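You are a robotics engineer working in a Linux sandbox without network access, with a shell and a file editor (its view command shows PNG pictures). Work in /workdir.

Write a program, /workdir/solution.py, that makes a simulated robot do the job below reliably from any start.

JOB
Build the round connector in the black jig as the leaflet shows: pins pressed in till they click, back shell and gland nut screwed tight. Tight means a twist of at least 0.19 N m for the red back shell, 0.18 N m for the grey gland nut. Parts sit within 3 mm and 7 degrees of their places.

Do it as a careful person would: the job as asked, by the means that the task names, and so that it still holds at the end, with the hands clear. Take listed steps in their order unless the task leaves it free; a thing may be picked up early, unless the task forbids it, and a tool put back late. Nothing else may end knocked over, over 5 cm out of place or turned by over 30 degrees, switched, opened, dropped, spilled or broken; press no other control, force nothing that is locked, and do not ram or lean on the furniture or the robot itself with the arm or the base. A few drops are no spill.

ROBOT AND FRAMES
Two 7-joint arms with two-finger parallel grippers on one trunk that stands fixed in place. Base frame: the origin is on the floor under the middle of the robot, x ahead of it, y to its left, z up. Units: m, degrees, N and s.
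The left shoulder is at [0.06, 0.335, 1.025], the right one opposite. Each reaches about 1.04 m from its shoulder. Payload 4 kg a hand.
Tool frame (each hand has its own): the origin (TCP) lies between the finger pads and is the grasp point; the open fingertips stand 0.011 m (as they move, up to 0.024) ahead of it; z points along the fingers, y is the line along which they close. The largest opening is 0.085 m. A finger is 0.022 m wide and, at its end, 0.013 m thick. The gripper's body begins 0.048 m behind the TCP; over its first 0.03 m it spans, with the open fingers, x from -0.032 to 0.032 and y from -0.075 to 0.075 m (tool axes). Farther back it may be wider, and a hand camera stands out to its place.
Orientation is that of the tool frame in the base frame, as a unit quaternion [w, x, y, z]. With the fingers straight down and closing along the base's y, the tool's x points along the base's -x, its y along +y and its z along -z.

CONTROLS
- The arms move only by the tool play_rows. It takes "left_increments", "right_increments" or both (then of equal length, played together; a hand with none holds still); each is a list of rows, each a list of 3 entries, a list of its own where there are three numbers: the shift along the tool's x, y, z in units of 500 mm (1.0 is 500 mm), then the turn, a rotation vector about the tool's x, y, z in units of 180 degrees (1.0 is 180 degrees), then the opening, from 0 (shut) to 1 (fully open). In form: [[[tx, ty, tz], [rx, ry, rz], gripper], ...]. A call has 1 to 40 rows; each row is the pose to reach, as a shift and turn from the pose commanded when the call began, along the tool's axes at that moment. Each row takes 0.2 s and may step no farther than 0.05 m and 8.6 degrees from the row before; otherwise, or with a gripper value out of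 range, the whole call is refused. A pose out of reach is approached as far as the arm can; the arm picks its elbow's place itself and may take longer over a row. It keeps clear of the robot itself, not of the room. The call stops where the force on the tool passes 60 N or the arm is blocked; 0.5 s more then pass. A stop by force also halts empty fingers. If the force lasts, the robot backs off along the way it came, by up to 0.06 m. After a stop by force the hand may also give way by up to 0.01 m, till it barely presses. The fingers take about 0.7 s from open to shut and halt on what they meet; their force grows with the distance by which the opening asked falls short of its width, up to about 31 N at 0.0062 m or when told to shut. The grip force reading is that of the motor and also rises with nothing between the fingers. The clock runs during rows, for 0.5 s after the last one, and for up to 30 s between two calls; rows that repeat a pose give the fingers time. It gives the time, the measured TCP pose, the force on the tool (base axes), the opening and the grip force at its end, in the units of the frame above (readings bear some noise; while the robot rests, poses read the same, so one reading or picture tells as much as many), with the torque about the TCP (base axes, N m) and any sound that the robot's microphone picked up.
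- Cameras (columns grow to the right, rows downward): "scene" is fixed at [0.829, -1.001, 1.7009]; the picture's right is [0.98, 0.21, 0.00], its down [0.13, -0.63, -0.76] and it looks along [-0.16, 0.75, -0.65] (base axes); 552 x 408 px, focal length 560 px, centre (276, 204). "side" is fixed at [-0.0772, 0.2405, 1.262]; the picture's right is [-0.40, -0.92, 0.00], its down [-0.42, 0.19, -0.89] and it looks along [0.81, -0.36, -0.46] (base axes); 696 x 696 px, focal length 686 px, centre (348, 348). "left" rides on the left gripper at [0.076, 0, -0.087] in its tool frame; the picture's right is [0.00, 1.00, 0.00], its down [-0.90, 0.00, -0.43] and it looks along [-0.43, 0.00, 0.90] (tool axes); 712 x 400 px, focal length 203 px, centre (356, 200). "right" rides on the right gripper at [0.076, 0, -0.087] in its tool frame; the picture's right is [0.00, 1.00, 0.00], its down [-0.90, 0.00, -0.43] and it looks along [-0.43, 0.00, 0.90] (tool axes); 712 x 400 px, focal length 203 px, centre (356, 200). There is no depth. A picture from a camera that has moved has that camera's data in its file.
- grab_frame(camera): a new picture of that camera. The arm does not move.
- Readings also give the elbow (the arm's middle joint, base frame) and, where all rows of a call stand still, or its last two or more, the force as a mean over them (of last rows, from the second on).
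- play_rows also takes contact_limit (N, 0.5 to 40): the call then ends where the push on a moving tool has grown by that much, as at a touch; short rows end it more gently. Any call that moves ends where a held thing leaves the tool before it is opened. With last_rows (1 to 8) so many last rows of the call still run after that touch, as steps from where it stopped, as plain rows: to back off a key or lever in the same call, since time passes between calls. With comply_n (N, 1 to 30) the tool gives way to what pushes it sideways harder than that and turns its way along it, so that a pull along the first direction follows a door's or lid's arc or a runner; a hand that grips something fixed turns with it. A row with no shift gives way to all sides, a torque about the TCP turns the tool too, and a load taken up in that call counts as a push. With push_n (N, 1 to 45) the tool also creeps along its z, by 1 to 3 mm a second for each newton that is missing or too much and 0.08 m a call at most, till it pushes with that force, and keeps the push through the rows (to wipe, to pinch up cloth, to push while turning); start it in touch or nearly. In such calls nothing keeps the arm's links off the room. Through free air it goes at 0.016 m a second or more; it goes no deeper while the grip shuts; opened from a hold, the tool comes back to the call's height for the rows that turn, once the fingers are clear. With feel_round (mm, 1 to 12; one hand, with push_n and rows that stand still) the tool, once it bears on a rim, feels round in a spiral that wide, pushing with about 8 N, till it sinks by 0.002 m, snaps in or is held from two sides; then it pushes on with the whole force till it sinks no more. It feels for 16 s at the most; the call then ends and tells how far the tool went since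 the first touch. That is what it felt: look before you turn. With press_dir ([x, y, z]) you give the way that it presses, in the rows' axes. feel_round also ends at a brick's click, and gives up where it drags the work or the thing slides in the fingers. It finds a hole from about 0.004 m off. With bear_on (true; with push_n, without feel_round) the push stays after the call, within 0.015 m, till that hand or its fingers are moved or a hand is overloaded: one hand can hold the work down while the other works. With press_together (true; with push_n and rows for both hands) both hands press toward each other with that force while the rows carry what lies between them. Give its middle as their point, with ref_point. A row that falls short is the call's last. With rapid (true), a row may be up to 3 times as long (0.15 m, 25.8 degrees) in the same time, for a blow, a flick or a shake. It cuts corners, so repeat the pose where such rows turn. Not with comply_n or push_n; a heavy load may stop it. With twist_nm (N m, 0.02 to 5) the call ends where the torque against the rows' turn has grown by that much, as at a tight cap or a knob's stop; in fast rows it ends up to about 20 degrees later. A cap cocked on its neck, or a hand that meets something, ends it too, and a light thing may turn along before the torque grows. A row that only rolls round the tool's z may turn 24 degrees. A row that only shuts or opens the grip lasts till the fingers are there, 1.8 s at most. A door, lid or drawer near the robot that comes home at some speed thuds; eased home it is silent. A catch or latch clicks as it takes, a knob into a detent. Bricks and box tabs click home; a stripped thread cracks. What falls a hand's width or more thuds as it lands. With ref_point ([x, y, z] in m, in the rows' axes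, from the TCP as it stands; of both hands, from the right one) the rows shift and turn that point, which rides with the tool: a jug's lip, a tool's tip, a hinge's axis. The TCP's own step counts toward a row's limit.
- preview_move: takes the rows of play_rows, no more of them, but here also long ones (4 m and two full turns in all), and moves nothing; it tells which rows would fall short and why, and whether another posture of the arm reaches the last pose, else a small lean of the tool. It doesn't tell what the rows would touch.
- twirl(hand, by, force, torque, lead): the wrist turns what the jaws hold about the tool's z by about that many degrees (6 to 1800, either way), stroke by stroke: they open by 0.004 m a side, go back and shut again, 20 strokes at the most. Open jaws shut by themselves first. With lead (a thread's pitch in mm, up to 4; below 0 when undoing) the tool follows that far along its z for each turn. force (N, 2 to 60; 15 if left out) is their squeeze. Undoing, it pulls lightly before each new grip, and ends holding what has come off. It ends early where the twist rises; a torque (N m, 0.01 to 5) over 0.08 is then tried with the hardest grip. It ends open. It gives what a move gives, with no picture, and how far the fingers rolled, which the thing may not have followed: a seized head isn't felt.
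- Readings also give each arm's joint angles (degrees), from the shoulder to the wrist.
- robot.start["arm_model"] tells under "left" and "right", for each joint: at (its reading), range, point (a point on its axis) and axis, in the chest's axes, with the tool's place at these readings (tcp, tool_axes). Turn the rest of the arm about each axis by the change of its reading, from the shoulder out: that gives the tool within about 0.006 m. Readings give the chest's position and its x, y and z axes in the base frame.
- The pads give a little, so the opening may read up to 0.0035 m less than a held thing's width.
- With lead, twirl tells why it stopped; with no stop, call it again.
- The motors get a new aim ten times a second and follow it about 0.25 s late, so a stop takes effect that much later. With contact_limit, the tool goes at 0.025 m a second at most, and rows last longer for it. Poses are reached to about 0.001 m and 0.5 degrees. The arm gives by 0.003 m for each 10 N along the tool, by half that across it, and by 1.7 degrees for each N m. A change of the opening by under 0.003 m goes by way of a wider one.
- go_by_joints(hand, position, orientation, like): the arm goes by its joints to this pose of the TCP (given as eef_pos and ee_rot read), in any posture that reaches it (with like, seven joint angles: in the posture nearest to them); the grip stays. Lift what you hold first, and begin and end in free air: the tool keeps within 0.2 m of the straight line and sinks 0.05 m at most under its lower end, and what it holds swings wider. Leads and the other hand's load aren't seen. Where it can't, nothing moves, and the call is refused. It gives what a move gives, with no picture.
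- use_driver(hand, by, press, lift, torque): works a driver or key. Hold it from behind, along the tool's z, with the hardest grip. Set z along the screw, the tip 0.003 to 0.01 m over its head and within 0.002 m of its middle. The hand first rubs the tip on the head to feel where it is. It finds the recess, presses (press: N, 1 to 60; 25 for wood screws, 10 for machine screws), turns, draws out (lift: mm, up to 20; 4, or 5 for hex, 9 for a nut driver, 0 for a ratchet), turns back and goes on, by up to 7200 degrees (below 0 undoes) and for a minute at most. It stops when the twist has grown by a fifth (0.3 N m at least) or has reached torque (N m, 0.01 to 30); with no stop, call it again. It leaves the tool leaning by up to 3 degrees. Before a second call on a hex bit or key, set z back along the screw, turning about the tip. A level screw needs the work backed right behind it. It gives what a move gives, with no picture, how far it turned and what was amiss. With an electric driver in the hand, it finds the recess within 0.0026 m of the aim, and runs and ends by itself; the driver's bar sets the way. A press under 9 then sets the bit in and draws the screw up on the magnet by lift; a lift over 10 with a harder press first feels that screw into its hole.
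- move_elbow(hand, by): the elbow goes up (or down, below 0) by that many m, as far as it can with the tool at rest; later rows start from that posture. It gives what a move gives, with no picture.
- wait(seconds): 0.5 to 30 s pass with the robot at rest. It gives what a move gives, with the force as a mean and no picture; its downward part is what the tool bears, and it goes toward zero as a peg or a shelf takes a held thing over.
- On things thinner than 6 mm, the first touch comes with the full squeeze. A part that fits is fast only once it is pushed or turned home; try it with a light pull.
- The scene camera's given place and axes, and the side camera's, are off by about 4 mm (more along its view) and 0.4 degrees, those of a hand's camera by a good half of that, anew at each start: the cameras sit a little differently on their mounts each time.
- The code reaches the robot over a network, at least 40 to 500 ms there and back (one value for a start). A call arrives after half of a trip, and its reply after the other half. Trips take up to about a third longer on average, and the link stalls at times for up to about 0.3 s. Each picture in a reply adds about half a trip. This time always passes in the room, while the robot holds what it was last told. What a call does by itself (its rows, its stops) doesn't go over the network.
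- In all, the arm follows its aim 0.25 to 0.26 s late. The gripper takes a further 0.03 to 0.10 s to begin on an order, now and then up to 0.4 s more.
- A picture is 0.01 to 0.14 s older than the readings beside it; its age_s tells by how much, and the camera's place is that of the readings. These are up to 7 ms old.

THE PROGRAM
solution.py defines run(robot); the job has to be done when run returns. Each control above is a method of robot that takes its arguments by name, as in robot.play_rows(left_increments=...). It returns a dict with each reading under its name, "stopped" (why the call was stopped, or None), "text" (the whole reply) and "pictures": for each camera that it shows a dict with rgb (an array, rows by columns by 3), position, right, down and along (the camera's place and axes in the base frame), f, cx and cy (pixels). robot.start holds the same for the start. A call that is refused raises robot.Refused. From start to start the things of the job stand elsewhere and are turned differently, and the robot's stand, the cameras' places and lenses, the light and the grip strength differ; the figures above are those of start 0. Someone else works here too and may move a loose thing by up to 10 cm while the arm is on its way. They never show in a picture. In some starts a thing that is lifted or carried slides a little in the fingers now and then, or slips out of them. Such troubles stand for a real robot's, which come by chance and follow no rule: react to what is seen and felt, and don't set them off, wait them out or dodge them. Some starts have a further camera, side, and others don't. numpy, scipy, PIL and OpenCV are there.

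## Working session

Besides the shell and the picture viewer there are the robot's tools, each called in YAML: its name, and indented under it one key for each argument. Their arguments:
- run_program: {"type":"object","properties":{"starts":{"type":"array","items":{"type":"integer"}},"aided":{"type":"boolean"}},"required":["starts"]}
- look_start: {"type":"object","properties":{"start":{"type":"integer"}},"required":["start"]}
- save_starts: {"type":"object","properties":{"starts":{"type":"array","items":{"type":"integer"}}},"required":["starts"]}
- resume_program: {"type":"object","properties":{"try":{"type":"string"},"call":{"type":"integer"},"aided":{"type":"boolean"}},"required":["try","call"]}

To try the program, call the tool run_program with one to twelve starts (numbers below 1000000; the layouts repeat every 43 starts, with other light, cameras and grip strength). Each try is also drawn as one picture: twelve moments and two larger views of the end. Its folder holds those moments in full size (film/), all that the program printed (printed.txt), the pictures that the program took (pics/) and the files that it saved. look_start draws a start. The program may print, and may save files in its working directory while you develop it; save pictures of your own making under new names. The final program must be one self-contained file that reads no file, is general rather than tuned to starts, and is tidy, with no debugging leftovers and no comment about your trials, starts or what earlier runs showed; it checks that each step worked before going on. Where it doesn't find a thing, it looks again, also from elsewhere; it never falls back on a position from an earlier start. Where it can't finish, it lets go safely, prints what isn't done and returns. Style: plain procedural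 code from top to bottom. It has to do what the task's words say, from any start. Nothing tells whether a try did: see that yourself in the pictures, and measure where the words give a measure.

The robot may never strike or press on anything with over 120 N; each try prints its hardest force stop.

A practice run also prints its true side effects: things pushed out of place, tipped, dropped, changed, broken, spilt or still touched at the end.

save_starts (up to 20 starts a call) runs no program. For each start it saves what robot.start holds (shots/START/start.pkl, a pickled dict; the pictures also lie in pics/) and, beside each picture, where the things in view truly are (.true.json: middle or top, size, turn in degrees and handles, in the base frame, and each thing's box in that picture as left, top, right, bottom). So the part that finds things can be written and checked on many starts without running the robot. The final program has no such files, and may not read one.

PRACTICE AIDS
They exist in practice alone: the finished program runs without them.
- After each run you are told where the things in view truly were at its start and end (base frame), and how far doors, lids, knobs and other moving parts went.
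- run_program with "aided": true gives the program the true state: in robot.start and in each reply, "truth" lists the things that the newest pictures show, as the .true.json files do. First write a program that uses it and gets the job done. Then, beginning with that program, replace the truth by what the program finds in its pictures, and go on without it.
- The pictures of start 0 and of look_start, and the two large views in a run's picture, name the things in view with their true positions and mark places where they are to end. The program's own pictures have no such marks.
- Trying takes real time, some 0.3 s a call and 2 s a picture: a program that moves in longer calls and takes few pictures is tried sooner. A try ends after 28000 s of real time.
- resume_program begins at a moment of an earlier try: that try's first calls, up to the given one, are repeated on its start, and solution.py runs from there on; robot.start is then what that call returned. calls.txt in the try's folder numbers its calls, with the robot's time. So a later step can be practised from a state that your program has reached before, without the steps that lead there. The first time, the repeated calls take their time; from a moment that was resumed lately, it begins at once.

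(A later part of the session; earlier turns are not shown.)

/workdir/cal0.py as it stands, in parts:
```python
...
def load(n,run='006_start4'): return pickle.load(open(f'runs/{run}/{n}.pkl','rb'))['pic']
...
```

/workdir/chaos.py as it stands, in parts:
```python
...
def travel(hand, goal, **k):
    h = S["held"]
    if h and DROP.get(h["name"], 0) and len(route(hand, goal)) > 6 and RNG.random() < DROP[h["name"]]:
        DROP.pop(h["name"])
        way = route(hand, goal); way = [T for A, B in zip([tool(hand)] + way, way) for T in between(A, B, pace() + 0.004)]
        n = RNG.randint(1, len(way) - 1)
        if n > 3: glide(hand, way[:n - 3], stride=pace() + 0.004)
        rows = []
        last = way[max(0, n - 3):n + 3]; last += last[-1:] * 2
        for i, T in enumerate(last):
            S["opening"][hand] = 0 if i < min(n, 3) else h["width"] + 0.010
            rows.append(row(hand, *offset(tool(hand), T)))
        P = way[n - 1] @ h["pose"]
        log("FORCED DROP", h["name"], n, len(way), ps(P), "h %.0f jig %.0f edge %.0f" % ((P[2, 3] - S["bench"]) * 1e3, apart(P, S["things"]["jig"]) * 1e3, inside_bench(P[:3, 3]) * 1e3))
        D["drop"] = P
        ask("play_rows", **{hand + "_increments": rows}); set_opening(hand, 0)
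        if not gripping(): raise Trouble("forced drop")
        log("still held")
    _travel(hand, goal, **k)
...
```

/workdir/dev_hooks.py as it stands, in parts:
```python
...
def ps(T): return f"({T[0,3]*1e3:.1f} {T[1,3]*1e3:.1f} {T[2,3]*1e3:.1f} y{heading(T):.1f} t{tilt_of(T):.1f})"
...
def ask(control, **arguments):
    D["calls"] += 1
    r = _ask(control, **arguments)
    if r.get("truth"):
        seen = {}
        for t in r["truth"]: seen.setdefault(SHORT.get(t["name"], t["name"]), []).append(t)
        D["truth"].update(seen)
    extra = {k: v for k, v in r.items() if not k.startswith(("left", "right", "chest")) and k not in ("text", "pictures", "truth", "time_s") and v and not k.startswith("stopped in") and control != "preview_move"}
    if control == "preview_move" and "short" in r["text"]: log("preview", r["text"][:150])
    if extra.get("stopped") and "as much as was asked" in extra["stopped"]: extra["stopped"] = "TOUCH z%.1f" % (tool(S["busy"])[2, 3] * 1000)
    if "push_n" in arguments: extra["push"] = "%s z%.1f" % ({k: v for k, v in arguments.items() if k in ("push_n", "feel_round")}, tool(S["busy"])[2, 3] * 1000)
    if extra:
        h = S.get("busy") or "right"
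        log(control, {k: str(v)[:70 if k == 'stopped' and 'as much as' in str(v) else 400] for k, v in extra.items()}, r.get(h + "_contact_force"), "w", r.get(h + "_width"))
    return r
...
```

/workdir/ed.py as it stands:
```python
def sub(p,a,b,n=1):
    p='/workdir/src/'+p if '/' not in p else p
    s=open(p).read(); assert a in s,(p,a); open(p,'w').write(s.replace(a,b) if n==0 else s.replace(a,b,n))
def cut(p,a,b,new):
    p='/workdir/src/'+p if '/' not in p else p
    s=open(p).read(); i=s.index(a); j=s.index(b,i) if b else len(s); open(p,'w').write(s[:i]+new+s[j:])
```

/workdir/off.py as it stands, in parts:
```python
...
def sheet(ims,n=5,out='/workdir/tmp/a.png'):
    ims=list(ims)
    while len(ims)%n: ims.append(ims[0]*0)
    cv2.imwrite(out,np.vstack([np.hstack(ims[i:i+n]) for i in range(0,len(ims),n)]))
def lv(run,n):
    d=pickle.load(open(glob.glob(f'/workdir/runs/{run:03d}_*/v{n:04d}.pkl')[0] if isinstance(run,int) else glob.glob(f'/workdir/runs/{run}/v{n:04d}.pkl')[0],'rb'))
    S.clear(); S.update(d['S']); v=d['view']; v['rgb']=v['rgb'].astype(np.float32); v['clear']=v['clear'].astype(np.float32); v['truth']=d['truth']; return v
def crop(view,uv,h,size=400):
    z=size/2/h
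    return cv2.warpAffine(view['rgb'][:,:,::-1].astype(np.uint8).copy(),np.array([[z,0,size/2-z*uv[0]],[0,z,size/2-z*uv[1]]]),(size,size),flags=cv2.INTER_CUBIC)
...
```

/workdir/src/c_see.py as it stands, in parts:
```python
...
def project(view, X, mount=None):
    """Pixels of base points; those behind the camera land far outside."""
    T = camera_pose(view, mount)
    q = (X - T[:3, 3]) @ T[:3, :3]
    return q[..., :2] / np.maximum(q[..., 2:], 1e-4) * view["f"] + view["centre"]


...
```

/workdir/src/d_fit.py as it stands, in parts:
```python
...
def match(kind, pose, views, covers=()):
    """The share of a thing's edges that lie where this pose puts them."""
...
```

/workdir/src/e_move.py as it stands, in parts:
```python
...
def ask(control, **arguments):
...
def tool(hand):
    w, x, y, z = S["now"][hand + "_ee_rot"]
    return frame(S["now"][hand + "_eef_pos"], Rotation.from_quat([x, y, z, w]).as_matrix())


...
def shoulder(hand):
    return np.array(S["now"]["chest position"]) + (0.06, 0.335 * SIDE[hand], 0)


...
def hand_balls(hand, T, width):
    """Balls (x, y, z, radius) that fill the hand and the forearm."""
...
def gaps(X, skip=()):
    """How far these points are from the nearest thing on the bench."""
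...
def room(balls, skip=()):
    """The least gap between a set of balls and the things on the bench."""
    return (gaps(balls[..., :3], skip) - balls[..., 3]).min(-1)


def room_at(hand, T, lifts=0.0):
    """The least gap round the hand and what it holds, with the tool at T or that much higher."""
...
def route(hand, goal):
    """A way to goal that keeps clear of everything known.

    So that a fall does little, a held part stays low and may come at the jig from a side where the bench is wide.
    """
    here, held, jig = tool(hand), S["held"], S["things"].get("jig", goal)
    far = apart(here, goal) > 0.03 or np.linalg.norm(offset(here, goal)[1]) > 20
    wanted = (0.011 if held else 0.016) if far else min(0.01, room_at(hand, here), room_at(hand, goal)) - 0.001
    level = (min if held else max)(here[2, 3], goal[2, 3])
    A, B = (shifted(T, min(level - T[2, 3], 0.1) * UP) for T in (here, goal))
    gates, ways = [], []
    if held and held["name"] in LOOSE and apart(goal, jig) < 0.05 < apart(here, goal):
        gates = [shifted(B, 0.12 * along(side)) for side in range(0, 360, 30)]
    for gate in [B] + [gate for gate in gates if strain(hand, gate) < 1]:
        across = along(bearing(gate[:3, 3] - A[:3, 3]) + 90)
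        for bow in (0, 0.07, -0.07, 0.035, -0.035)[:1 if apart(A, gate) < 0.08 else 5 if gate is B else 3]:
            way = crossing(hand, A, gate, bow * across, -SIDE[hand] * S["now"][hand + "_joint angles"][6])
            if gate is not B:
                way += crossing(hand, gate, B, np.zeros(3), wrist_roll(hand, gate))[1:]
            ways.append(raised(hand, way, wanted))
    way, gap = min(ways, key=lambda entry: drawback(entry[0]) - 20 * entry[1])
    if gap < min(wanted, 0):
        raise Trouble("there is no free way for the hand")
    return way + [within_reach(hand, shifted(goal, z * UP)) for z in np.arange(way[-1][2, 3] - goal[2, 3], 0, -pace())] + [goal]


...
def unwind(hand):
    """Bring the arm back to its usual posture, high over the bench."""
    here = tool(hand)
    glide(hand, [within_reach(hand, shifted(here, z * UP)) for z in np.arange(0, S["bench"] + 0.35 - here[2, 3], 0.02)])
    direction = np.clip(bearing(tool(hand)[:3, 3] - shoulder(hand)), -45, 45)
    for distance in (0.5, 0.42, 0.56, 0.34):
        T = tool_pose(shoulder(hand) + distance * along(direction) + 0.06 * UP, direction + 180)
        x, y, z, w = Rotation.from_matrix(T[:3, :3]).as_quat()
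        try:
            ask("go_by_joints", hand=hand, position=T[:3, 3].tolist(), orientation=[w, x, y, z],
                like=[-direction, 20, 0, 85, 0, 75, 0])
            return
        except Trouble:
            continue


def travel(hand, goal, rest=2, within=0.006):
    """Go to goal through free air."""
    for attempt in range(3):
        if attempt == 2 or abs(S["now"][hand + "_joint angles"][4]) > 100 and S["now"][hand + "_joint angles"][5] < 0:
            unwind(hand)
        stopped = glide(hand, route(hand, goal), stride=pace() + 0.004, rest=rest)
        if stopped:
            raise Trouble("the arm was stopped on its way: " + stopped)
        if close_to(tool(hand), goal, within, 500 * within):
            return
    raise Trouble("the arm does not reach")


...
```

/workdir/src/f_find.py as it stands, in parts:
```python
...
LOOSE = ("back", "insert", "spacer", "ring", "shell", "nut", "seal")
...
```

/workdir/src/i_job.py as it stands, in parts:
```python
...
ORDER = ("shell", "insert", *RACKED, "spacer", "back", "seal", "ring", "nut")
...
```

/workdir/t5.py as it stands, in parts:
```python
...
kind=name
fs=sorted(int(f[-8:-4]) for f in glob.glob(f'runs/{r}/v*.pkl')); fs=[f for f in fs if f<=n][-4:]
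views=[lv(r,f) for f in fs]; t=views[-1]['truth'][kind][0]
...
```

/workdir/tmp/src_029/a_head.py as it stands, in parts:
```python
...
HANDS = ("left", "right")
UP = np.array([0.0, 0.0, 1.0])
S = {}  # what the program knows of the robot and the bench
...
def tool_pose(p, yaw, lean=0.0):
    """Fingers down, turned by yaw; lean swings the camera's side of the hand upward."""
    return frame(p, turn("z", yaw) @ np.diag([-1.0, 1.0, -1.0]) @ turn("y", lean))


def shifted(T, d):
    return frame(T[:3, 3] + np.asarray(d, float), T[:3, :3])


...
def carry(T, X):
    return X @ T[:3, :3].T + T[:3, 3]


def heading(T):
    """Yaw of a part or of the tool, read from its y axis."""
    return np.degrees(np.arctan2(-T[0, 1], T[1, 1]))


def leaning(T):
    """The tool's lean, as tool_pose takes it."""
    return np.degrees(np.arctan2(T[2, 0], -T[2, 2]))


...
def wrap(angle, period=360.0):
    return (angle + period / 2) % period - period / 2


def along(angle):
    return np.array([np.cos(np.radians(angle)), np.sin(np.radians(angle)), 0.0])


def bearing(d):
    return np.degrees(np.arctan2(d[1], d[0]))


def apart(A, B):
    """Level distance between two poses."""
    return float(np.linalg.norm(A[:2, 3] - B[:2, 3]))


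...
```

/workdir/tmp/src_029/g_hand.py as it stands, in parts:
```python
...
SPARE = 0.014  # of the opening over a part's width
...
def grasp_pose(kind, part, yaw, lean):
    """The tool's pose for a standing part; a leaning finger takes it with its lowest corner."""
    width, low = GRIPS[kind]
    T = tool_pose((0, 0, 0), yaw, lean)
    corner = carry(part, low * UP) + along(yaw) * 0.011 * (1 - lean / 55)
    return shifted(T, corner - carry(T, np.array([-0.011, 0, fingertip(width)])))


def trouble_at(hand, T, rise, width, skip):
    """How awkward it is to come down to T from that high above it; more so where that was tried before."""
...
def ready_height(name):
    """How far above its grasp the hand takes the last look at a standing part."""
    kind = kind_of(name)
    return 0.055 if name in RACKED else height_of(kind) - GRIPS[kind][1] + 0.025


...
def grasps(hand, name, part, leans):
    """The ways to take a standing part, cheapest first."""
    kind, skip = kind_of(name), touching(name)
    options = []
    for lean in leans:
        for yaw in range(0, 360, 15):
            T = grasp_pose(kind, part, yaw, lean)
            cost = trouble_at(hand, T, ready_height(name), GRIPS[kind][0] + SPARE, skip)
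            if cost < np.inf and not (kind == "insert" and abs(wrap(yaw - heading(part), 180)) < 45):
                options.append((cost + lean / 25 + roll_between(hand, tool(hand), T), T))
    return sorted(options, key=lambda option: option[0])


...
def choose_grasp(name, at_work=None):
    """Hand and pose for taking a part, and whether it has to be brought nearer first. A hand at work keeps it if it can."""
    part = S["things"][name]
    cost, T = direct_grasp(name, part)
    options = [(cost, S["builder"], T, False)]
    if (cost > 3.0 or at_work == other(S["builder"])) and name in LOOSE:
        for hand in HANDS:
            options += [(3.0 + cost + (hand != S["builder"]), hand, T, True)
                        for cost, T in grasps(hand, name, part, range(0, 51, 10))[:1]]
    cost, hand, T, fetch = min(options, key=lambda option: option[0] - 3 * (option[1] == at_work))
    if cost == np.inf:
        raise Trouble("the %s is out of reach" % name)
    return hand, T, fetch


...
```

```bash
cd /workdir; for s in 6 34 36; do echo "== $s"; grep "Trying\|UNWOUND\|FOUND\|feel_round\|preview\|\] fallen\|set_down\|thud\|Traceback\|'pop\|crack\|DROP\|pick_fallen\|Stopped\|parked\|options" runs/030_start$s/printed.txt | tail -28 | cut -c1-190; done; echo; grep -h "FORCED DROP\|FOUND ran" runs/030_*/printed.txt | sed 's/.*s\] //; s/(.*)//' | paste -sd' ' | sed 's/FORCED DROP/\n/g' | sort | cut -c1-80
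```

```text
== 6
[301 596s] FORCED DROP back 2 10 (767.3 -112.3 751.6 y2.6 t0.2) h 12 jig 272 edge 103
Trying again: forced drop
[322 646s] fallen back (760.8 -112.4 740.4 y-0.0 t0.2) q 0.78 colour 0.96 ERR [ 0.7 -0.3  0.4] tilt 0 dyaw -0.0
[322 646s] FOUND back (760.6 -112.3 739.6 y5.0 t0.0) ERR [ 0.6 -0.3 -0.4] tilt 0 dyaw -0.0
[322 646s] FOUND ran 7 edge 108
[339 696s] set_down back (638.8 -58.8 739.6 y20.0 t0.0) lean 10
[380 870s] FORCED DROP seal 9 10 (638.8 -58.9 751.6 y-0.0 t0.2) h 12 jig 152 edge 124
Trying again: forced drop
[401 915s] fallen seal (704.2 -37.8 739.7 y164.9 t1.1) q 0.87 colour 0.99 ERR [ 0.   0.4 -0.3] tilt 0 dyaw 0.0
[401 915s] FOUND seal (704.0 -37.6 739.6 y161.8 t0.0) ERR [-0.   0.4 -0.4] tilt 0 dyaw 0.0
[401 915s] FOUND ran 69 edge 185
Trying again: the arm was stopped on its way: stopped in row 15 (right hand): the held thing left the tool; the commanded pose is now the measured one
[432 986s] fallen seal (646.0 35.1 739.7 y-0.0 t0.3) q 0.88 colour 0.96 ERR [-0.1  0.2 -0.3] tilt 0 dyaw -0.0
[432 986s] FOUND seal (645.9 35.2 739.6 y2.4 t0.0) ERR [-0.1  0.2 -0.4] tilt 0 dyaw -0.0
[477 1081s] set_down ring (638.8 -58.8 739.6 y-20.0 t0.0) lean 20
[490 1106s] FORCED DROP ring 15 18 (590.2 67.4 879.7 y-0.0 t0.0) h 140 jig 20 edge 179
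Trying again: forced drop
[503 1133s] fallen ring (569.1 71.3 834.5 y-135.7 t125.6) q 0.22 colour 0.00 ERR [-121.3   64.8   85.1] tilt 0 dyaw -0.0
[519 1182s] fallen ring (686.7 3.1 739.9 y0.0 t0.3) q 0.81 colour 0.98 ERR [-0.3  0.1 -0.1] tilt 0 dyaw 0.0
[519 1182s] FOUND ring (686.7 3.1 739.6 y5.4 t0.0) ERR [-0.3  0.1 -0.4] tilt 0 dyaw 0.0
[519 1182s] FOUND ran 116 edge 201
[563 1268s] FORCED DROP nut 19 23 (608.6 57.5 880.0 y15.0 t0.0) h 140 jig 41 edge 185
[565 1272s] play_rows {'heard': 'thud'} [0.1, 0.4, -0.6] w 0.0001
Trying again: forced drop
[576 1294s] fallen nut (573.4 87.8 809.9 y-164.4 t18.3) q 0.32 colour 0.13 ERR [-1066.3   965.9   801.5] tilt 90 dyaw 0.0
[603 1382s] UNWOUND [-36.  27.  16.  65.  -7.  89.   6.]
Stopped, as there is no free way for the hand. Not fitted: nut.
The hand could not be parked: there is no free way for the hand
== 34
[43 141s] FORCED DROP insert 15 24 (483.6 14.4 800.6 y16.1 t0.1) h 61 jig 119 edge 161
Trying again: forced drop
[64 187s] fallen insert (492.7 9.6 740.2 y8.9 t0.2) q 0.74 colour 0.77 ERR [ 0.4 -0.7  0.2] tilt 0 dyaw -0.1
[64 187s] FOUND insert (492.7 9.5 739.8 y9.0 t0.0) ERR [ 0.4 -0.7 -0.2] tilt 0 dyaw 0.0
[64 187s] FOUND ran 10 edge 164
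[210 438s] FORCED DROP spacer 9 18 (676.1 -69.5 790.5 y26.4 t0.2) h 51 jig 103 edge 238
Trying again: forced drop
[231 479s] fallen spacer (681.8 -65.9 740.4 y26.3 t0.1) q 0.87 colour 0.81 ERR [-0.2  0.1  0.4] tilt 0 dyaw 0.3
[231 479s] FOUND spacer (681.7 -66.0 739.8 y26.4 t0.0) ERR [-0.3  0.  -0.2] tilt 0 dyaw 0.4
[231 479s] FOUND ran 7 edge 244
[261 550s] FORCED DROP back 8 15 (514.2 -3.3 818.7 y-7.6 t0.3) h 79 jig 84 edge 170
[263 553s] play_rows {'heard': 'thud, thud'} [0.4, -0.6, 0.7] w 0.0
Trying again: forced drop
[274 574s] fallen back (553.4 -18.5 765.0 y-51.6 t87.6) q 0.24 colour 0.00 ERR [ 667.9 -378.3  736.5] tilt 90 dyaw 0.0
Stopped, as the back is nowhere to be seen. Not fitted: back, seal, ring, nut.
== 36
[477 1263s] options seal []
Trying again: the seal lies where the fingers cannot take it
[486 1298s] fallen seal (604.5 135.7 752.0 y-61.7 t91.8) q 0.53 colour 0.99 ERR [ 0.3 -0.6  0.7] tilt 90 dyaw 0.0
[486 1298s] FOUND seal (593.5 155.8 750.8 y-61.5 t90.0) ERR [-0.2  0.2 -0.2] tilt 90 dyaw 0.0
[486 1298s] options seal []
[486 1298s] options seal []
Trying again: the seal lies where the fingers cannot take it
[495 1334s] fallen seal (593.8 155.9 751.4 y-61.5 t89.0) q 0.61 colour 0.98 ERR [0.1 0.2 0.6] tilt 90 dyaw 0.0
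[495 1334s] FOUND seal (593.8 156.0 750.8 y-61.6 t90.0) ERR [ 0.   0.3 -0.2] tilt 90 dyaw -0.0
[495 1334s] options seal []
[495 1334s] options seal []
Trying again: the seal lies where the fingers cannot take it
[504 1370s] fallen seal (593.4 155.8 751.3 y-60.7 t88.4) q 0.60 colour 0.98 ERR [-0.2  0.2  0.6] tilt 90 dyaw -0.0
[504 1370s] FOUND seal (593.5 155.9 750.8 y-61.2 t90.0) ERR [-0.2  0.2 -0.2] tilt 90 dyaw 0.0
[504 1370s] options seal []
[504 1370s] options seal []
Trying again: the seal lies where the fingers cannot take it
[513 1405s] fallen seal (593.8 155.7 751.8 y-61.0 t88.6) q 0.58 colour 0.99 ERR [0.2 0.1 1.1] tilt 90 dyaw -0.0
[513 1405s] FOUND seal (593.7 155.7 750.8 y-61.2 t90.0) ERR [ 0.   0.1 -0.2] tilt 90 dyaw 0.0
[513 1405s] options seal []
[513 1405s] options seal []
Trying again: the seal lies where the fingers cannot take it
[522 1447s] fallen seal (593.6 155.8 751.6 y-61.4 t89.2) q 0.62 colour 0.99 ERR [-0.1  0.2  0.8] tilt 90 dyaw -0.0
[522 1447s] FOUND seal (593.6 155.9 750.8 y-61.5 t90.0) ERR [-0.2  0.2 -0.2] tilt 90 dyaw 0.0
[522 1447s] options seal []
[522 1447s] options seal []
Trying again: the seal lies where the fingers cannot take it
Stopped, as the seal could not be fitted. Not fitted: seal, ring, nut.


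 back 1 16  h 20 jig 153 edge 228 FOUND ran 38 edge 235 
 back 11 12  h 95 jig 1 edge 170 FOUND ran 1 edge 170 
 back 11 29  h 57 jig 67 edge 240 FOUND ran 83 edge 272 
 back 2 10  h 12 jig 272 edge 103 FOUND ran 7 edge 108 
 back 21 34  h 57 jig 94 edge 238 FOUND ran 42 edge 274 
 back 3 14  h 20 jig 117 edge 135 FOUND ran 13 edge 148 
 back 4 8  h 12 jig 206 edge 173 FOUND ran 0 edge 173 
 back 6 25  h 12 jig 223 edge 159 FOUND ran 18 edge 162 
 back 7 20  h 22 jig 145 edge 190 FOUND ran 9 edge 180 
 back 8 15  h 79 jig 84 edge 170 
 insert 12 13  h 54 jig 0 edge 171 FOUND ran 2 edge 169 
 insert 15 24  h 61 jig 119 edge 161 FOUND ran 10 edge 164 
 insert 19 21  h 55 jig 18 edge 159 FOUND ran 232 edge 83 
 insert 6 20  h 20 jig 158 edge 129 FOUND ran 7 edge 135 
 insert 7 14  h 40 jig 97 edge 173 FOUND ran 46 edge 133 
 insert 7 17  h 20 jig 153 edge 193 FOUND ran 2 edge 191 
 nut 1 9  h 12 jig 262 edge 124 FOUND ran 0 edge 124 
 nut 11 22  h 70 jig 103 edge 230 FOUND ran 6 edge 225 
 nut 12 33  h 87 jig 95 edge 231 FOUND ran 29 edge 220 
 nut 16 18  h 141 jig 1 edge 171 FOUND ran 1 edge 170 
 nut 18 28  h 74 jig 110 edge 277 FOUND ran 8 edge 271 
 nut 19 23  h 140 jig 41 edge 185
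 nut 2 21  h 12 jig 136 edge 88 FOUND ran 2 edge 86 
 ring 12 30  h 20 jig 107 edge 184 FOUND ran 1 edge 185 
 ring 13 15  h 141 jig 0 edge 172 FOUND ran 166 edge 269 
 ring 13 23  h 65 jig 100 edge 198 FOUND ran 11 edge 201 
 ring 13 25  h 12 jig 95 edge 75 FOUND ran 10 edge 85 
 ring 13 25  h 45 jig 119 edge 198 FOUND ran 18 edge 201 
 ring 15 18  h 140 jig 20 edge 179 FOUND ran 116 edge 201 
 ring 19 27  h 89 jig 80 edge 190 FOUND ran 4 edge 194 
 ring 23 27  h 140 jig 34 edge 194 FOUND ran 97 edge 222 
 seal 11 14  h 126 jig 19 edge 185 FOUND ran 104 edge 289 
 seal 16 18  h 125 jig 0 edge 170 FOUND ran 1 edge 170 
 seal 3 11  h 75 jig 80 edge 250 FOUND ran 3 edge 247 
 seal 3 8  h 12 jig 163 edge 200 FOUND ran 2 edge 199 
 seal 4 27  h 12 jig 218 edge 50 FOUND ran 2 edge 52 
 seal 5 13  h 85 jig 80 edge 250 FOUND ran 24 edge 269 
 seal 8 17  h 59 jig 90 edge 194 FOUND ran 42 edge 235 
 seal 9 10  h 12 jig 152 edge 124 FOUND ran 69 edge 185 
 shell 14 15  h 45 jig 0 edge 170 FOUND ran 1 edge 171 
 shell 22 32  h 19 jig 121 edge 137 FOUND ran 1 edge 138 
 shell 3 11  h 12 jig 165 edge 199 FOUND ran 5 edge 200 
 shell 3 17  h 20 jig 170 edge 65 FOUND ran 11 edge 56 
 shell 6 14  h 44 jig 88 edge 144 FOUND ran 20 edge 158 
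 shell 8 14  h 44 jig 79 edge 158 FOUND ran 178 edge 124 
 shell 8 16  h 35 jig 112 edge 126 FOUND ran 15 edge 133 
 shell 8 18  h 36 jig 158 edge 209 FOUND ran 16 edge 196 
 spacer 1 16  h 20 jig 121 edge 64 FOUND ran 7 edge 57 
 spacer 10 18  h 56 jig 90 edge 193 FOUND ran 0 edge 193 
 spacer 14 18  h 95 jig 40 edge 180 FOUND ran 85 edge 200 
 spacer 15 34  h 68 jig 86 edge 162 FOUND ran 5 edge 162 
 spacer 16 31  h 52 jig 77 edge 227 FOUND ran 19 edge 246 
 spacer 23 24  h 96 jig 1 edge 170 FOUND ran 1 edge 171 
 spacer 5 22  h 19 jig 161 edge 102 FOUND ran 2 edge 104 
 spacer 6 13  h 72 jig 68 edge 196 FOUND ran 61 edge 199 
 spacer 9 18  h 51 jig 103 edge 238 FOUND ran 7 edge 244 
```

```bash
cd /workdir && tail -22 runs/030_start6/printed.txt | cut -c1-220; tail -12 runs/030_start6/calls.txt | cut -c1-200; cat > t6.py <<'E'
from ev import *
f=sorted(glob.glob('runs/030_start6/state_*mishap.pkl'))[-1]; S.update(pickle.load(open(f,'rb'))); print(f)
for h in HANDS: print(h,ps(tool(h)),room_at(h,tool(h)),S['now'][h+'_joint angles'])
print(ps(S['things']['leaflet']),ps(S['outline'][0]),S['outline'][1])
ims=[]
fs=sorted(int(f[-8:-4]) for f in glob.glob(f'runs/030_start36/v*.pkl'))[-4:]
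views=[lv('030_start36',f) for f in fs]
P=S['things']['seal']
sheet([crop(v,project(v,P[:3,3]),70) for v in views],4)
E
python t6.py
```

```text
[551 1241s] seated ring q 0.75 off [1.02 0.16 0.1 ] ERR [-0.  -0.5 -0.3] tilt 0 dyaw 0.0
[551 1241s] checkpoint nut
[551 1241s] choose nut right (653.8 -146.3 768.0 y-60.0 t180.0) False
[553 1245s] look_for nut True (653.3 -143.0 739.6 y-0.0 t0.0) q 0.87
[553 1245s]        ERR [ 0.3 -1.  -0.2] tilt 0 dyaw -0.0
[553 1245s] choose nut right (653.3 -143.0 768.0 y-60.0 t180.0) False
[561 1257s] picked nut [ 0.74 -0.01 28.85] axis [0.57 0.07]
[562 1257s] held nut q 0.73 [ 0.74 -0.13 28.71] axis [0.93 0.03] w 0.0408
[562 1257s]        ERR [-0.4 -0.9 -0.8] tilt 0 dyaw 0.0
[563 1268s] FORCED DROP nut 19 23 (608.6 57.5 880.0 y15.0 t0.0) h 140 jig 41 edge 185
[565 1272s] play_rows {'heard': 'thud'} [0.1, 0.4, -0.6] w 0.0001
Trying again: forced drop
[565 1272s] MISHAP {'nut': [{'centre': [1.1, -0.531, 0.021], 'yaw': 146.0, 'tilt': 90, 'foot_top_z': [-0.008, 0.05]}]}
[565 1272s] checkpoint mishap
[576 1294s] fallen nut (573.4 87.8 809.9 y-164.4 t18.3) q 0.32 colour 0.13 ERR [-1066.3   965.9   801.5] tilt 90 dyaw 0.0
[576 1294s] examined [573.94  77.51 848.56] 0.0
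[603 1382s] UNWOUND [-36.  27.  16.  65.  -7.  89.   6.]
Stopped, as there is no free way for the hand. Not fitted: nut.
[603 1382s] MISHAP {'nut': [{'centre': [1.636, -0.88, 0.021], 'yaw': 100.0, 'tilt': 90, 'foot_top_z': [-0.008, 0.049]}]}
[603 1382s] checkpoint mishap
The hand could not be parked: there is no free way for the hand
============================================================================================================================================================================================================================
593 1350.3 s play_rows
594 1350.7 s grab_frame
595 1354.9 s play_rows
596 1355.2 s grab_frame
597 1359.6 s play_rows
598 1360.0 s grab_frame
599 1364.3 s play_rows
600 1364.7 s grab_frame
601 1375.7 s play_rows
602 1376.9 s play_rows
603 1382.3 s go_by_joints
604 1384.4 s play_rows
runs/030_start6/state_0603_mishap.pkl
left (413.40 688.40 1084.50 yaw -135.0 tilt 179.8) -0.009996661756636393 [-36.2, 26.9, 16.4, 65.0, -7.1, 89.2, 5.9]
right (274.80 -589.60 1062.00 yaw -102.9 tilt 179.7) 0.3155524252345955 [-6.1, 4.0, 48.3, 100.7, -2.9, 76.3, 132.0]
(798.75 251.25 739.56 yaw -42.0 tilt 0.0) (663.75 166.25 739.56 yaw 45.0 tilt 0.0) [0.3  0.37]
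```

View /workdir/tmp/a.png

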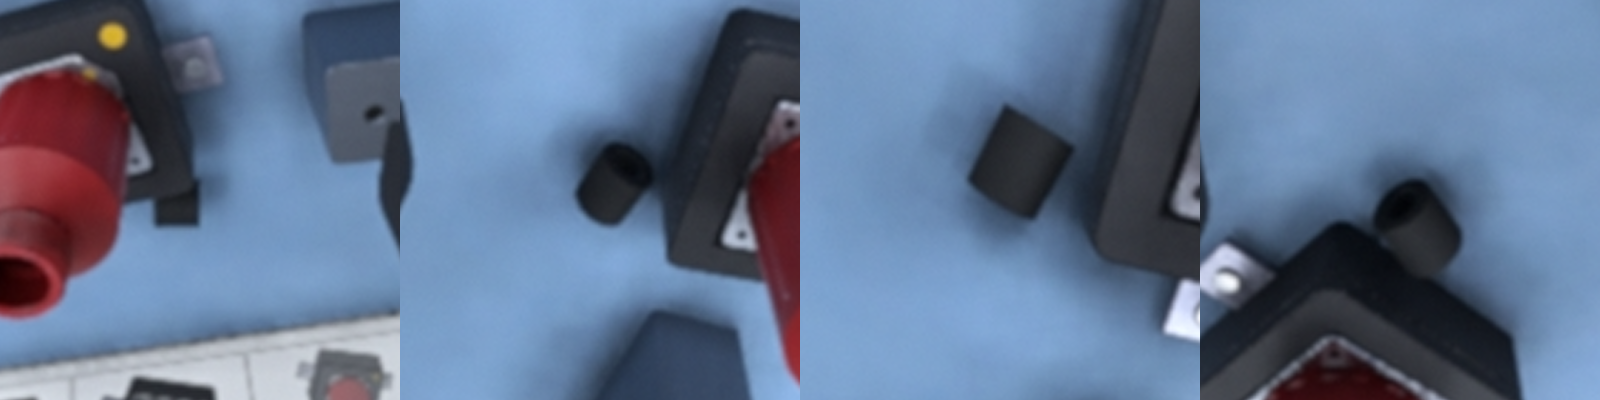

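```bash
cd /workdir && cat > t7.py <<'E'
from ev import *
for d in sorted(glob.glob('runs/02[789]_*')+glob.glob('runs/030_*')):
    fs=sorted(glob.glob(d+'/v*.pkl')); first={}; moved=set(); racks=[]
    txt=open(d+'/printed.txt').read()
    for f in fs:
        D=pickle.load(open(f,'rb')); held=D['S']['held']; built=D['S']['built']
        cur=ORDER[len(built)] if len(built)<12 else None
        for k,v in D['truth'].items():
            if k in LOOSE+('rack','leaflet') and 'centre' in v[0]:
                c=np.array(v[0]['centre']); first.setdefault(k,c)
                n=int(f[-8:-4])
                picked=[int(m) for m in re.findall(r'\[(\d+) \d+s\] picked %s'%k,txt)]
                if np.linalg.norm(c-first[k])>.004 and k not in [m[0] for m in moved] and (not picked or n<picked[0]): moved.add((k,n,cur,round(float(np.linalg.norm(c-first[k]))*1000)))
    R=D['S']['things']['rack']; t=D['truth']['rack'][0]
    print(d[5:],moved,'rack err',(R[:2,3]-t['centre'][:2])*1000,round(wrap(heading(R)-t['yaw'],180)))
E
python t7.py
```

```text
027_start0 set() rack err [-5.  -1.5] 2
027_start1 set() rack err [-0.5 -1.5] -1
027_start11 set() rack err [-0.42 -1.46] 0
027_start14 set() rack err [-0.5  0.5] 0
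027_start15 {('leaflet', 259, 'back', 13)} rack err [-2.6  -0.86] 0
027_start16 {('shell', 17, 'shell', 83)} rack err [0.25 0.75] 0
027_start17 set() rack err [ 0.75 -1.75] -1
027_start18 set() rack err [-0.5 -0. ] 0
027_start2 set() rack err [0.25 2.25] -3
027_start4 {('shell', 7, 'shell', 39)} rack err [ 0. -1.] 1
027_start5 set() rack err [-0.94 -2.94] 0
027_start7 set() rack err [-2.75  3.25] 1
028_start10 set() rack err [-2. -2.] 2
028_start12 set() rack err [ 0.5 -2.5] 0
028_start13 set() rack err [0.75 1.25] 0
028_start19 {('back', 99, 'brass 1', 88)} rack err [0. 2.] 0
028_start20 {('ring', 328, 'ring', 99)} rack err [ 3.25 -0.75] -1
028_start21 set() rack err [-1.5  0.5] -1
028_start22 set() rack err [-1.75 -0.75] 0
028_start23 set() rack err [-2.25  2.25] -1
028_start3 {('shell', 17, 'shell', 100)} rack err [ 1.5 -4. ] 0
028_start6 set() rack err [-0.75 -3.25] 2
028_start8 set() rack err [-1.   0.5] 1
028_start9 set() rack err [-0.25  3.25] 0
029_start24 set() rack err [-0.5  7. ] -2
029_start25 {('ring', 113, 'insert', 41)} rack err [-0.61  1.17] 0
029_start26 {('insert', 9, 'shell', 57)} rack err [0.  1.5] 0
029_start27 {('back', 102, 'shell', 98)} rack err [-1.5  2. ] 1
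029_start28 {('insert', 81, 'insert', 53)} rack err [-2.   1.5] 0
029_start29 set() rack err [ 1.25 -1.25] 0
029_start30 set() rack err [-1.43  2.53] 0
029_start31 set() rack err [-2.57 -0.13] 0
029_start32 {('leaflet', 283, 'back', 6)} rack err [0.75 0.25] 2
029_start33 set() rack err [-1.75 -1.25] 1
030_start26 set() rack err [-0.   1.5] 0
030_start27 {('nut', 34, 'shell', 65), ('back', 73, 'shell', 7)} rack err [-1.5  2. ] 1
030_start29 set() rack err [ 1.25 -1.25] 0
030_start34 set() rack err [-1.  2.] -1
030_start35 set() rack err [-1.5 -0. ] 1
030_start36 set() rack err [-2.25  1.75] 1
030_start37 {('insert', 70, 'insert', 87)} rack err [1.  0.5] 0
030_start38 set() rack err [-0.35 -0.72] 1
030_start39 set() rack err [-1.   0.5] -1
030_start6 set() rack err [-0.75 -3.25] 2
```

```bash
cd /workdir && cat > t8.py <<'E'
from ev import *
ims=[]
for r,n in (('027_start15',259),('029_start32',283)):
    fs=sorted(int(f[-8:-4]) for f in glob.glob(f'runs/{r}/v*.pkl')); k=fs.index(n)
    for f in fs[k-3:k+2]:
        v=lv(r,f); h=v['camera']
        print(r,f,h,ps(tool(h)),'lean %.0f'%leaning(tool(h)),'room %.0f'%(room_at(h,tool(h))*1e3),v['truth']['leaflet'][0],ps(S['things']['leaflet']),S['now'][h+'_elbow'],S['now'][h+'_contact_force'])
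        ims.append(cv2.resize(v['rgb'][:,:,::-1].astype(np.uint8),(400,225)))
    print(''.join(l[:200].rstrip()+'\n' for l in open(f'runs/{r}/printed.txt') if (m:=re.match(r'\[(\d+) ',l)) and n-22<int(m[1])<=n+3))
sheet(ims,5)
print(v['truth']['rack'])
E
python t8.py
```

```text
027_start15 246 right (556.80 -135.80 866.70 yaw -144.7 tilt 179.6) lean 0 room 67 {'name': 'leaflet', 'centre': [0.755, 0.041, 0.873], 'size': [0.42, 0.193, 0.265], 'yaw': -43.0, 'tilt': 0, 'foot_top_z': [0.74, 1.005]} (756.40 38.64 739.86 yaw -42.0 tilt 0.0) [0.3139, -0.2477, 1.3496] [-0.5, 0.5, -0.2]
027_start15 248 right (611.50 -156.70 867.80 yaw 95.5 tilt 179.7) lean -0 room 64 {'name': 'leaflet', 'centre': [0.755, 0.041, 0.873], 'size': [0.42, 0.193, 0.265], 'yaw': -43.0, 'tilt': 0, 'foot_top_z': [0.74, 1.005]} (756.40 38.64 739.86 yaw -42.0 tilt 0.0) [0.3304, -0.18, 1.3117] [0.2, -0.1, -0.3]
027_start15 250 right (930.20 -175.30 861.50 yaw -135.2 tilt 130.0) lean 50 room 8 {'name': 'leaflet', 'centre': [0.755, 0.041, 0.873], 'size': [0.42, 0.193, 0.265], 'yaw': -43.0, 'tilt': 0, 'foot_top_z': [0.74, 1.005]} (756.40 38.64 739.86 yaw -42.0 tilt 0.0) [0.4625, -0.4131, 1.1178] [0.0, 1.4, -0.2]
027_start15 259 right (934.70 -164.30 805.00 yaw -134.8 tilt 130.2) lean 50 room -10 {'name': 'leaflet', 'centre': [0.762, 0.052, 0.873], 'size': [0.42, 0.193, 0.265], 'yaw': -40.0, 'tilt': 0, 'foot_top_z': [0.74, 1.005]} (756.40 38.64 739.86 yaw -42.0 tilt 0.0) [0.4708, -0.4055, 1.0791] [0.6, -1.4, -1.0]
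027_start15 267 right (420.30 14.30 858.70 yaw -30.0 tilt 179.6) lean 0 room 37 {'name': 'leaflet', 'centre': [0.762, 0.052, 0.873], 'size': [0.42, 0.193, 0.265], 'yaw': -40.0, 'tilt': 0, 'foot_top_z': [0.74, 1.005]} (756.40 38.64 739.86 yaw -42.0 tilt 0.0) [0.3594, -0.2566, 1.3087] [0.4, 0.2, 0.1]
[248 445s] seated spacer q 0.74 off [-1.21  0.54  0.09] ERR [ 0.3 -0.4 -0.1] tilt 0 dyaw -0.0
[248 445s] checkpoint back
[248 445s] choose back right (930.3 -177.4 785.6 y-135.0 t130.0) True
[250 452s] look_for back True (940.2 -157.7 739.9 y-0.0 t0.0) q 0.83
[250 452s]        ERR [-0.8  0.3 -0.1] tilt 0 dyaw -0.0
[250 452s] choose back right (934.1 -163.7 785.6 y-135.0 t130.0) True
[258 466s] picked back [-30.19  -0.16  36.39] axis [43.8   0.25]
[259 466s] held back q 0.85 [-30.8   -0.14  35.35] axis [44.48  0.18] w 0.0586
[259 466s]        ERR [-0.7 -0.7 -0.4] tilt 0 dyaw -0.0

029_start32 262 right (849.20 -279.90 860.20 yaw 179.9 tilt 159.7) lean 20 room 37 {'name': 'leaflet', 'centre': [0.882, 0.071, 0.873], 'size': [0.42, 0.193, 0.265], 'yaw': -44.0, 'tilt': 0, 'foot_top_z': [0.74, 1.005]} (883.75 61.25 739.96 yaw -45.0 tilt 0.0) [0.4398, -0.337, 1.2085] [0.4, -0.7, 0.0]
029_start32 264 right (846.90 -241.00 863.30 yaw -180.0 tilt 160.1) lean 20 room 40 {'name': 'leaflet', 'centre': [0.882, 0.071, 0.873], 'size': [0.42, 0.193, 0.265], 'yaw': -44.0, 'tilt': 0, 'foot_top_z': [0.74, 1.005]} (883.75 61.25 739.96 yaw -45.0 tilt 0.0) [0.4427, -0.3103, 1.2066] [-0.8, 0.6, 0.0]
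029_start32 274 right (846.20 -240.30 806.40 yaw -180.0 tilt 160.0) lean 20 room 24 {'name': 'leaflet', 'centre': [0.882, 0.071, 0.873], 'size': [0.42, 0.193, 0.265], 'yaw': -44.0, 'tilt': 0, 'foot_top_z': [0.74, 1.005]} (883.75 61.25 739.96 yaw -45.0 tilt 0.0) [0.4462, -0.3113, 1.1881] [-0.2, 1.0, -2.3]
029_start32 283 right (704.80 -98.50 959.50 yaw 97.5 tilt 179.9) lean 0 room 122 {'name': 'leaflet', 'centre': [0.887, 0.075, 0.873], 'size': [0.42, 0.193, 0.265], 'yaw': -45.0, 'tilt': 0, 'foot_top_z': [0.74, 1.005]} (883.75 61.25 739.96 yaw -45.0 tilt 0.0) [0.4175, -0.2098, 1.2121] [0.4, 0.4, 0.6]
029_start32 285 right (692.20 -64.10 959.80 yaw 177.4 tilt 179.7) lean -0 room 110 {'name': 'leaflet', 'centre': [0.887, 0.075, 0.873], 'size': [0.42, 0.193, 0.265], 'yaw': -45.0, 'tilt': 0, 'foot_top_z': [0.74, 1.005]} (883.75 61.25 739.96 yaw -45.0 tilt 0.0) [0.4159, -0.1965, 1.2071] [0.6, 0.8, 0.4]
[262 538s] look_for back True (849.5 -242.0 740.0 y0.0 t0.0) q 0.73
[262 538s]        ERR [-0.5  0.  -0. ] tilt 0 dyaw 0.0
[262 538s] choose back right (846.3 -242.0 786.7 y180.0 t160.0) True
[264 542s] look_for back True (849.6 -241.8 740.0 y0.0 t0.0) q 0.78
[264 542s]        ERR [-0.4  0.2 -0. ] tilt 0 dyaw 0.0
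[264 542s] choose back right (846.4 -241.8 786.7 y180.0 t160.0) True
[273 556s] picked back [-12.99   0.07  45.  ] axis [19.52 -0.11]
[274 556s] held back q 0.67 [-12.99   0.15  44.8 ] axis [19.52 -0.02] w 0.0586
[274 556s]        ERR [-0.7  0.6 -0.1] tilt 0 dyaw 0.0
[276 567s] FORCED DROP back 13 31 (776.8 -50.7 757.0 y16.3 t0.1) h 17 jig 134 edge 277
[278 571s] play_rows {'stopped': 'stopped in row 1 (right hand): the held thing left the tool; the commanded pose is now the measured one'} [0.0, 0.0, 0.2] w 0.0
[278 571s] MISHAP {'back': [{'centre': [0.781, 0.003, 0.778], 'yaw': 144.0, 'tilt': 0, 'foot_top_z': [0.74, 0.816]}]}
[278 571s] checkpoint mishap

[{'name': 'pin rack', 'centre': [0.478, -0.014, 0.765], 'size': [0.17, 0.044, 0.05], 'yaw': -22.0, 'tilt': 0, 'foot_top_z': [0.74, 0.79]}]
```

View /workdir/tmp/a.png

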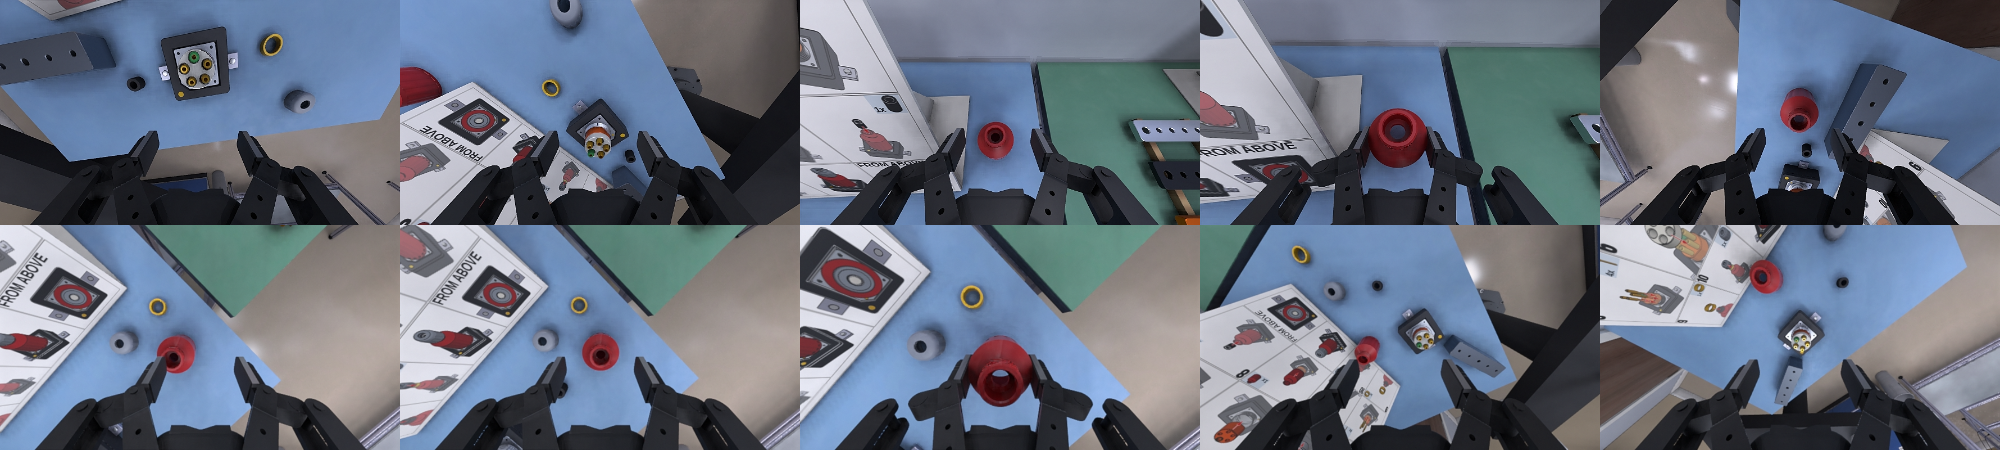

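```bash
cd /workdir && cat > t9.py <<'E'
from ev import *
v=lv('027_start15',250); part=S['things']['back']; print(ps(part)); S['tried']=[]
for lean in range(30,81,10):
    out=[]
    for yaw in range(-200,-89,5):
        T=grasp_pose('back',part,yaw,lean)
        c=trouble_at('right',T,ready_height('back'),.059+SPARE,['back'])
        g=min(room(hand_balls('right',shifted(T,k*ready_height('back')*UP),.073),['back']) for k in (0,1))
        if c<np.inf: out.append(f'{yaw}:{c:.1f}/{g*1e3:.0f}')
    print(lean,' '.join(out))
T=grasp_pose('back',part,-135,50); B=hand_balls('right',T,.073); print(np.c_[carry(np.linalg.inv(T),B[:,:3]),gaps(B[:,:3],['back'])-B[:,3]]*1000)
E
python t9.py
```

```text
(936.40 -171.36 739.86 yaw -0.0 tilt 0.0)
30 
40 -200:70.3/-30 -195:74.4/-32 -190:77.5/-34 -185:72.2/-31 -180:60.6/-25 -175:49.0/-20 -170:45.3/-18 -165:46.3/-18 -160:46.5/-18 -155:45.8/-18 -150:44.1/-17 -145:41.7/-16 -140:38.5/-14
50 -200:89.9/-40 -195:93.5/-42 -190:83.8/-37 -185:71.1/-30 -180:58.8/-24 -160:53.2/-21 -155:50.8/-20 -150:47.9/-19 -145:44.2/-17 -140:36.7/-13 -135:28.2/-9 -130:20.5/-5
60 -200:106.7/-48 -195:102.2/-46 -190:88.8/-39 -150:51.7/-21 -145:44.0/-17 -140:34.8/-12 -135:26.1/-8 -130:18.1/-4 -125:11.1/-0
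70 -200:120.0/-54 -145:46.6/-18 -140:36.8/-13 -135:27.7/-9 -130:19.4/-5 -125:12.4/-1
80 -135:33.0/-11 -130:24.6/-7 -125:17.5/-3
[[   0.      0.   -110.     42.51]
 [  82.      0.    -96.     39.74]
 [  57.    -15.   -151.     84.31]
 [  57.     40.   -151.     86.81]
 [   0.      0.   -160.     85.7 ]
 [   0.      0.   -210.    134.9 ]
 [   0.      0.   -260.    169.85]
 [   0.      0.   -309.5   190.92]
 [  -4.     43.5     8.33   97.47]
 [  -4.     43.5    -2.67   97.03]
 [  -4.     43.5   -14.67   96.55]
 [   4.     43.5     8.33   97.74]
 [   4.     43.5    -2.67   97.3 ]
 [   4.     43.5   -14.67   96.82]
 [   0.     53.5   -36.67   94.79]
 [   0.     53.3   -75.     91.05]
 [   0.     20.    -68.     57.08]
 [  -4.    -43.5     8.33   10.59]
 [  -4.    -43.5    -2.67   10.15]
 [  -4.    -43.5   -14.67    9.67]
 [   4.    -43.5     8.33   10.86]
 [   4.    -43.5    -2.67   10.42]
 [   4.    -43.5   -14.67    9.94]
 [   0.    -53.5   -36.67   -9.06]
 [   0.    -53.3   -75.     26.66]
 [   0.    -20.    -68.     20.28]
 [ -32.27  -57.31 -355.05  176.99]
 [ -64.53 -114.61 -400.61  187.64]]
```

```bash
cd /workdir && cp -r src tmp/src_030 && python - <<'E'
from ed import *
sub('src/g_hand.py','for yaw in range(0, 360, 15):\n            T = grasp_pose','for yaw in range(0, 360, 15 if lean < 25 else 5):\n            T = grasp_pose')
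sub('src/g_hand.py','range(0, 51, 10)','range(0, 61, 10)')
# unwinding only where there is room
cut('src/e_move.py','    direction = np.clip(bearing(tool(hand)[:3, 3] - shoulder(hand)), -45, 45)','def travel(','''    poses = [tool_pose(shoulder(hand) + distance * along(direction) + 0.06 * UP, direction + 180)
             for distance in (0.5, 0.42, 0.34) for direction in range(-45, 46, 15)]
    for T in sorted(poses, key=lambda T: apart(T, tool(hand)) - 3 * min(room_at(hand, T), 0.15))[:6]:
        x, y, z, w = Rotation.from_matrix(T[:3, :3]).as_quat()
        try:
            ask("go_by_joints", hand=hand, position=T[:3, 3].tolist(), orientation=[w, x, y, z],
                like=[wrap(180 - heading(T)), 20, 0, 85, 0, 75, 0])
            return
        except Trouble:
            continue


''')
sub('src/e_move.py','    if gap < min(wanted, 0):','    if gap < min(wanted, 0, room_at(hand, here, 0.2) - 0.002):')
E
cat ed.py; sed -n '/^def unwind/,/^def close_to/p' src/e_move.py
```

```text
def sub(p,a,b,n=1):
    p='/workdir/src/'+p if '/' not in p else p
    s=open(p).read(); assert a in s,(p,a); open(p,'w').write(s.replace(a,b) if n==0 else s.replace(a,b,n))
def cut(p,a,b,new):
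    p='/workdir/src/'+p if '/' not in p else p
    s=open(p).read(); i=s.index(a); j=s.index(b,i) if b else len(s); open(p,'w').write(s[:i]+new+s[j:])
def unwind(hand):
    """Bring the arm back to its usual posture, high over the bench."""
    here = tool(hand)
    glide(hand, [within_reach(hand, shifted(here, z * UP)) for z in np.arange(0, S["bench"] + 0.35 - here[2, 3], 0.02)])
    poses = [tool_pose(shoulder(hand) + distance * along(direction) + 0.06 * UP, direction + 180)
             for distance in (0.5, 0.42, 0.34) for direction in range(-45, 46, 15)]
    for T in sorted(poses, key=lambda T: apart(T, tool(hand)) - 3 * min(room_at(hand, T), 0.15))[:6]:
        x, y, z, w = Rotation.from_matrix(T[:3, :3]).as_quat()
        try:
            ask("go_by_joints", hand=hand, position=T[:3, 3].tolist(), orientation=[w, x, y, z],
                like=[wrap(180 - heading(T)), 20, 0, 85, 0, 75, 0])
            return
        except Trouble:
            continue


def travel(hand, goal, rest=2, within=0.006):
    """Go to goal through free air."""
    for attempt in range(3):
        if attempt == 2 or abs(S["now"][hand + "_joint angles"][4]) > 100 and S["now"][hand + "_joint angles"][5] < 0:
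            unwind(hand)
        stopped = glide(hand, route(hand, goal), stride=pace() + 0.004, rest=rest)
        if stopped:
            raise Trouble("the arm was stopped on its way: " + stopped)
        if close_to(tool(hand), goal, within, 500 * within):
            return
    raise Trouble("the arm does not reach")


def close_to(A, B, distance, angle):
```

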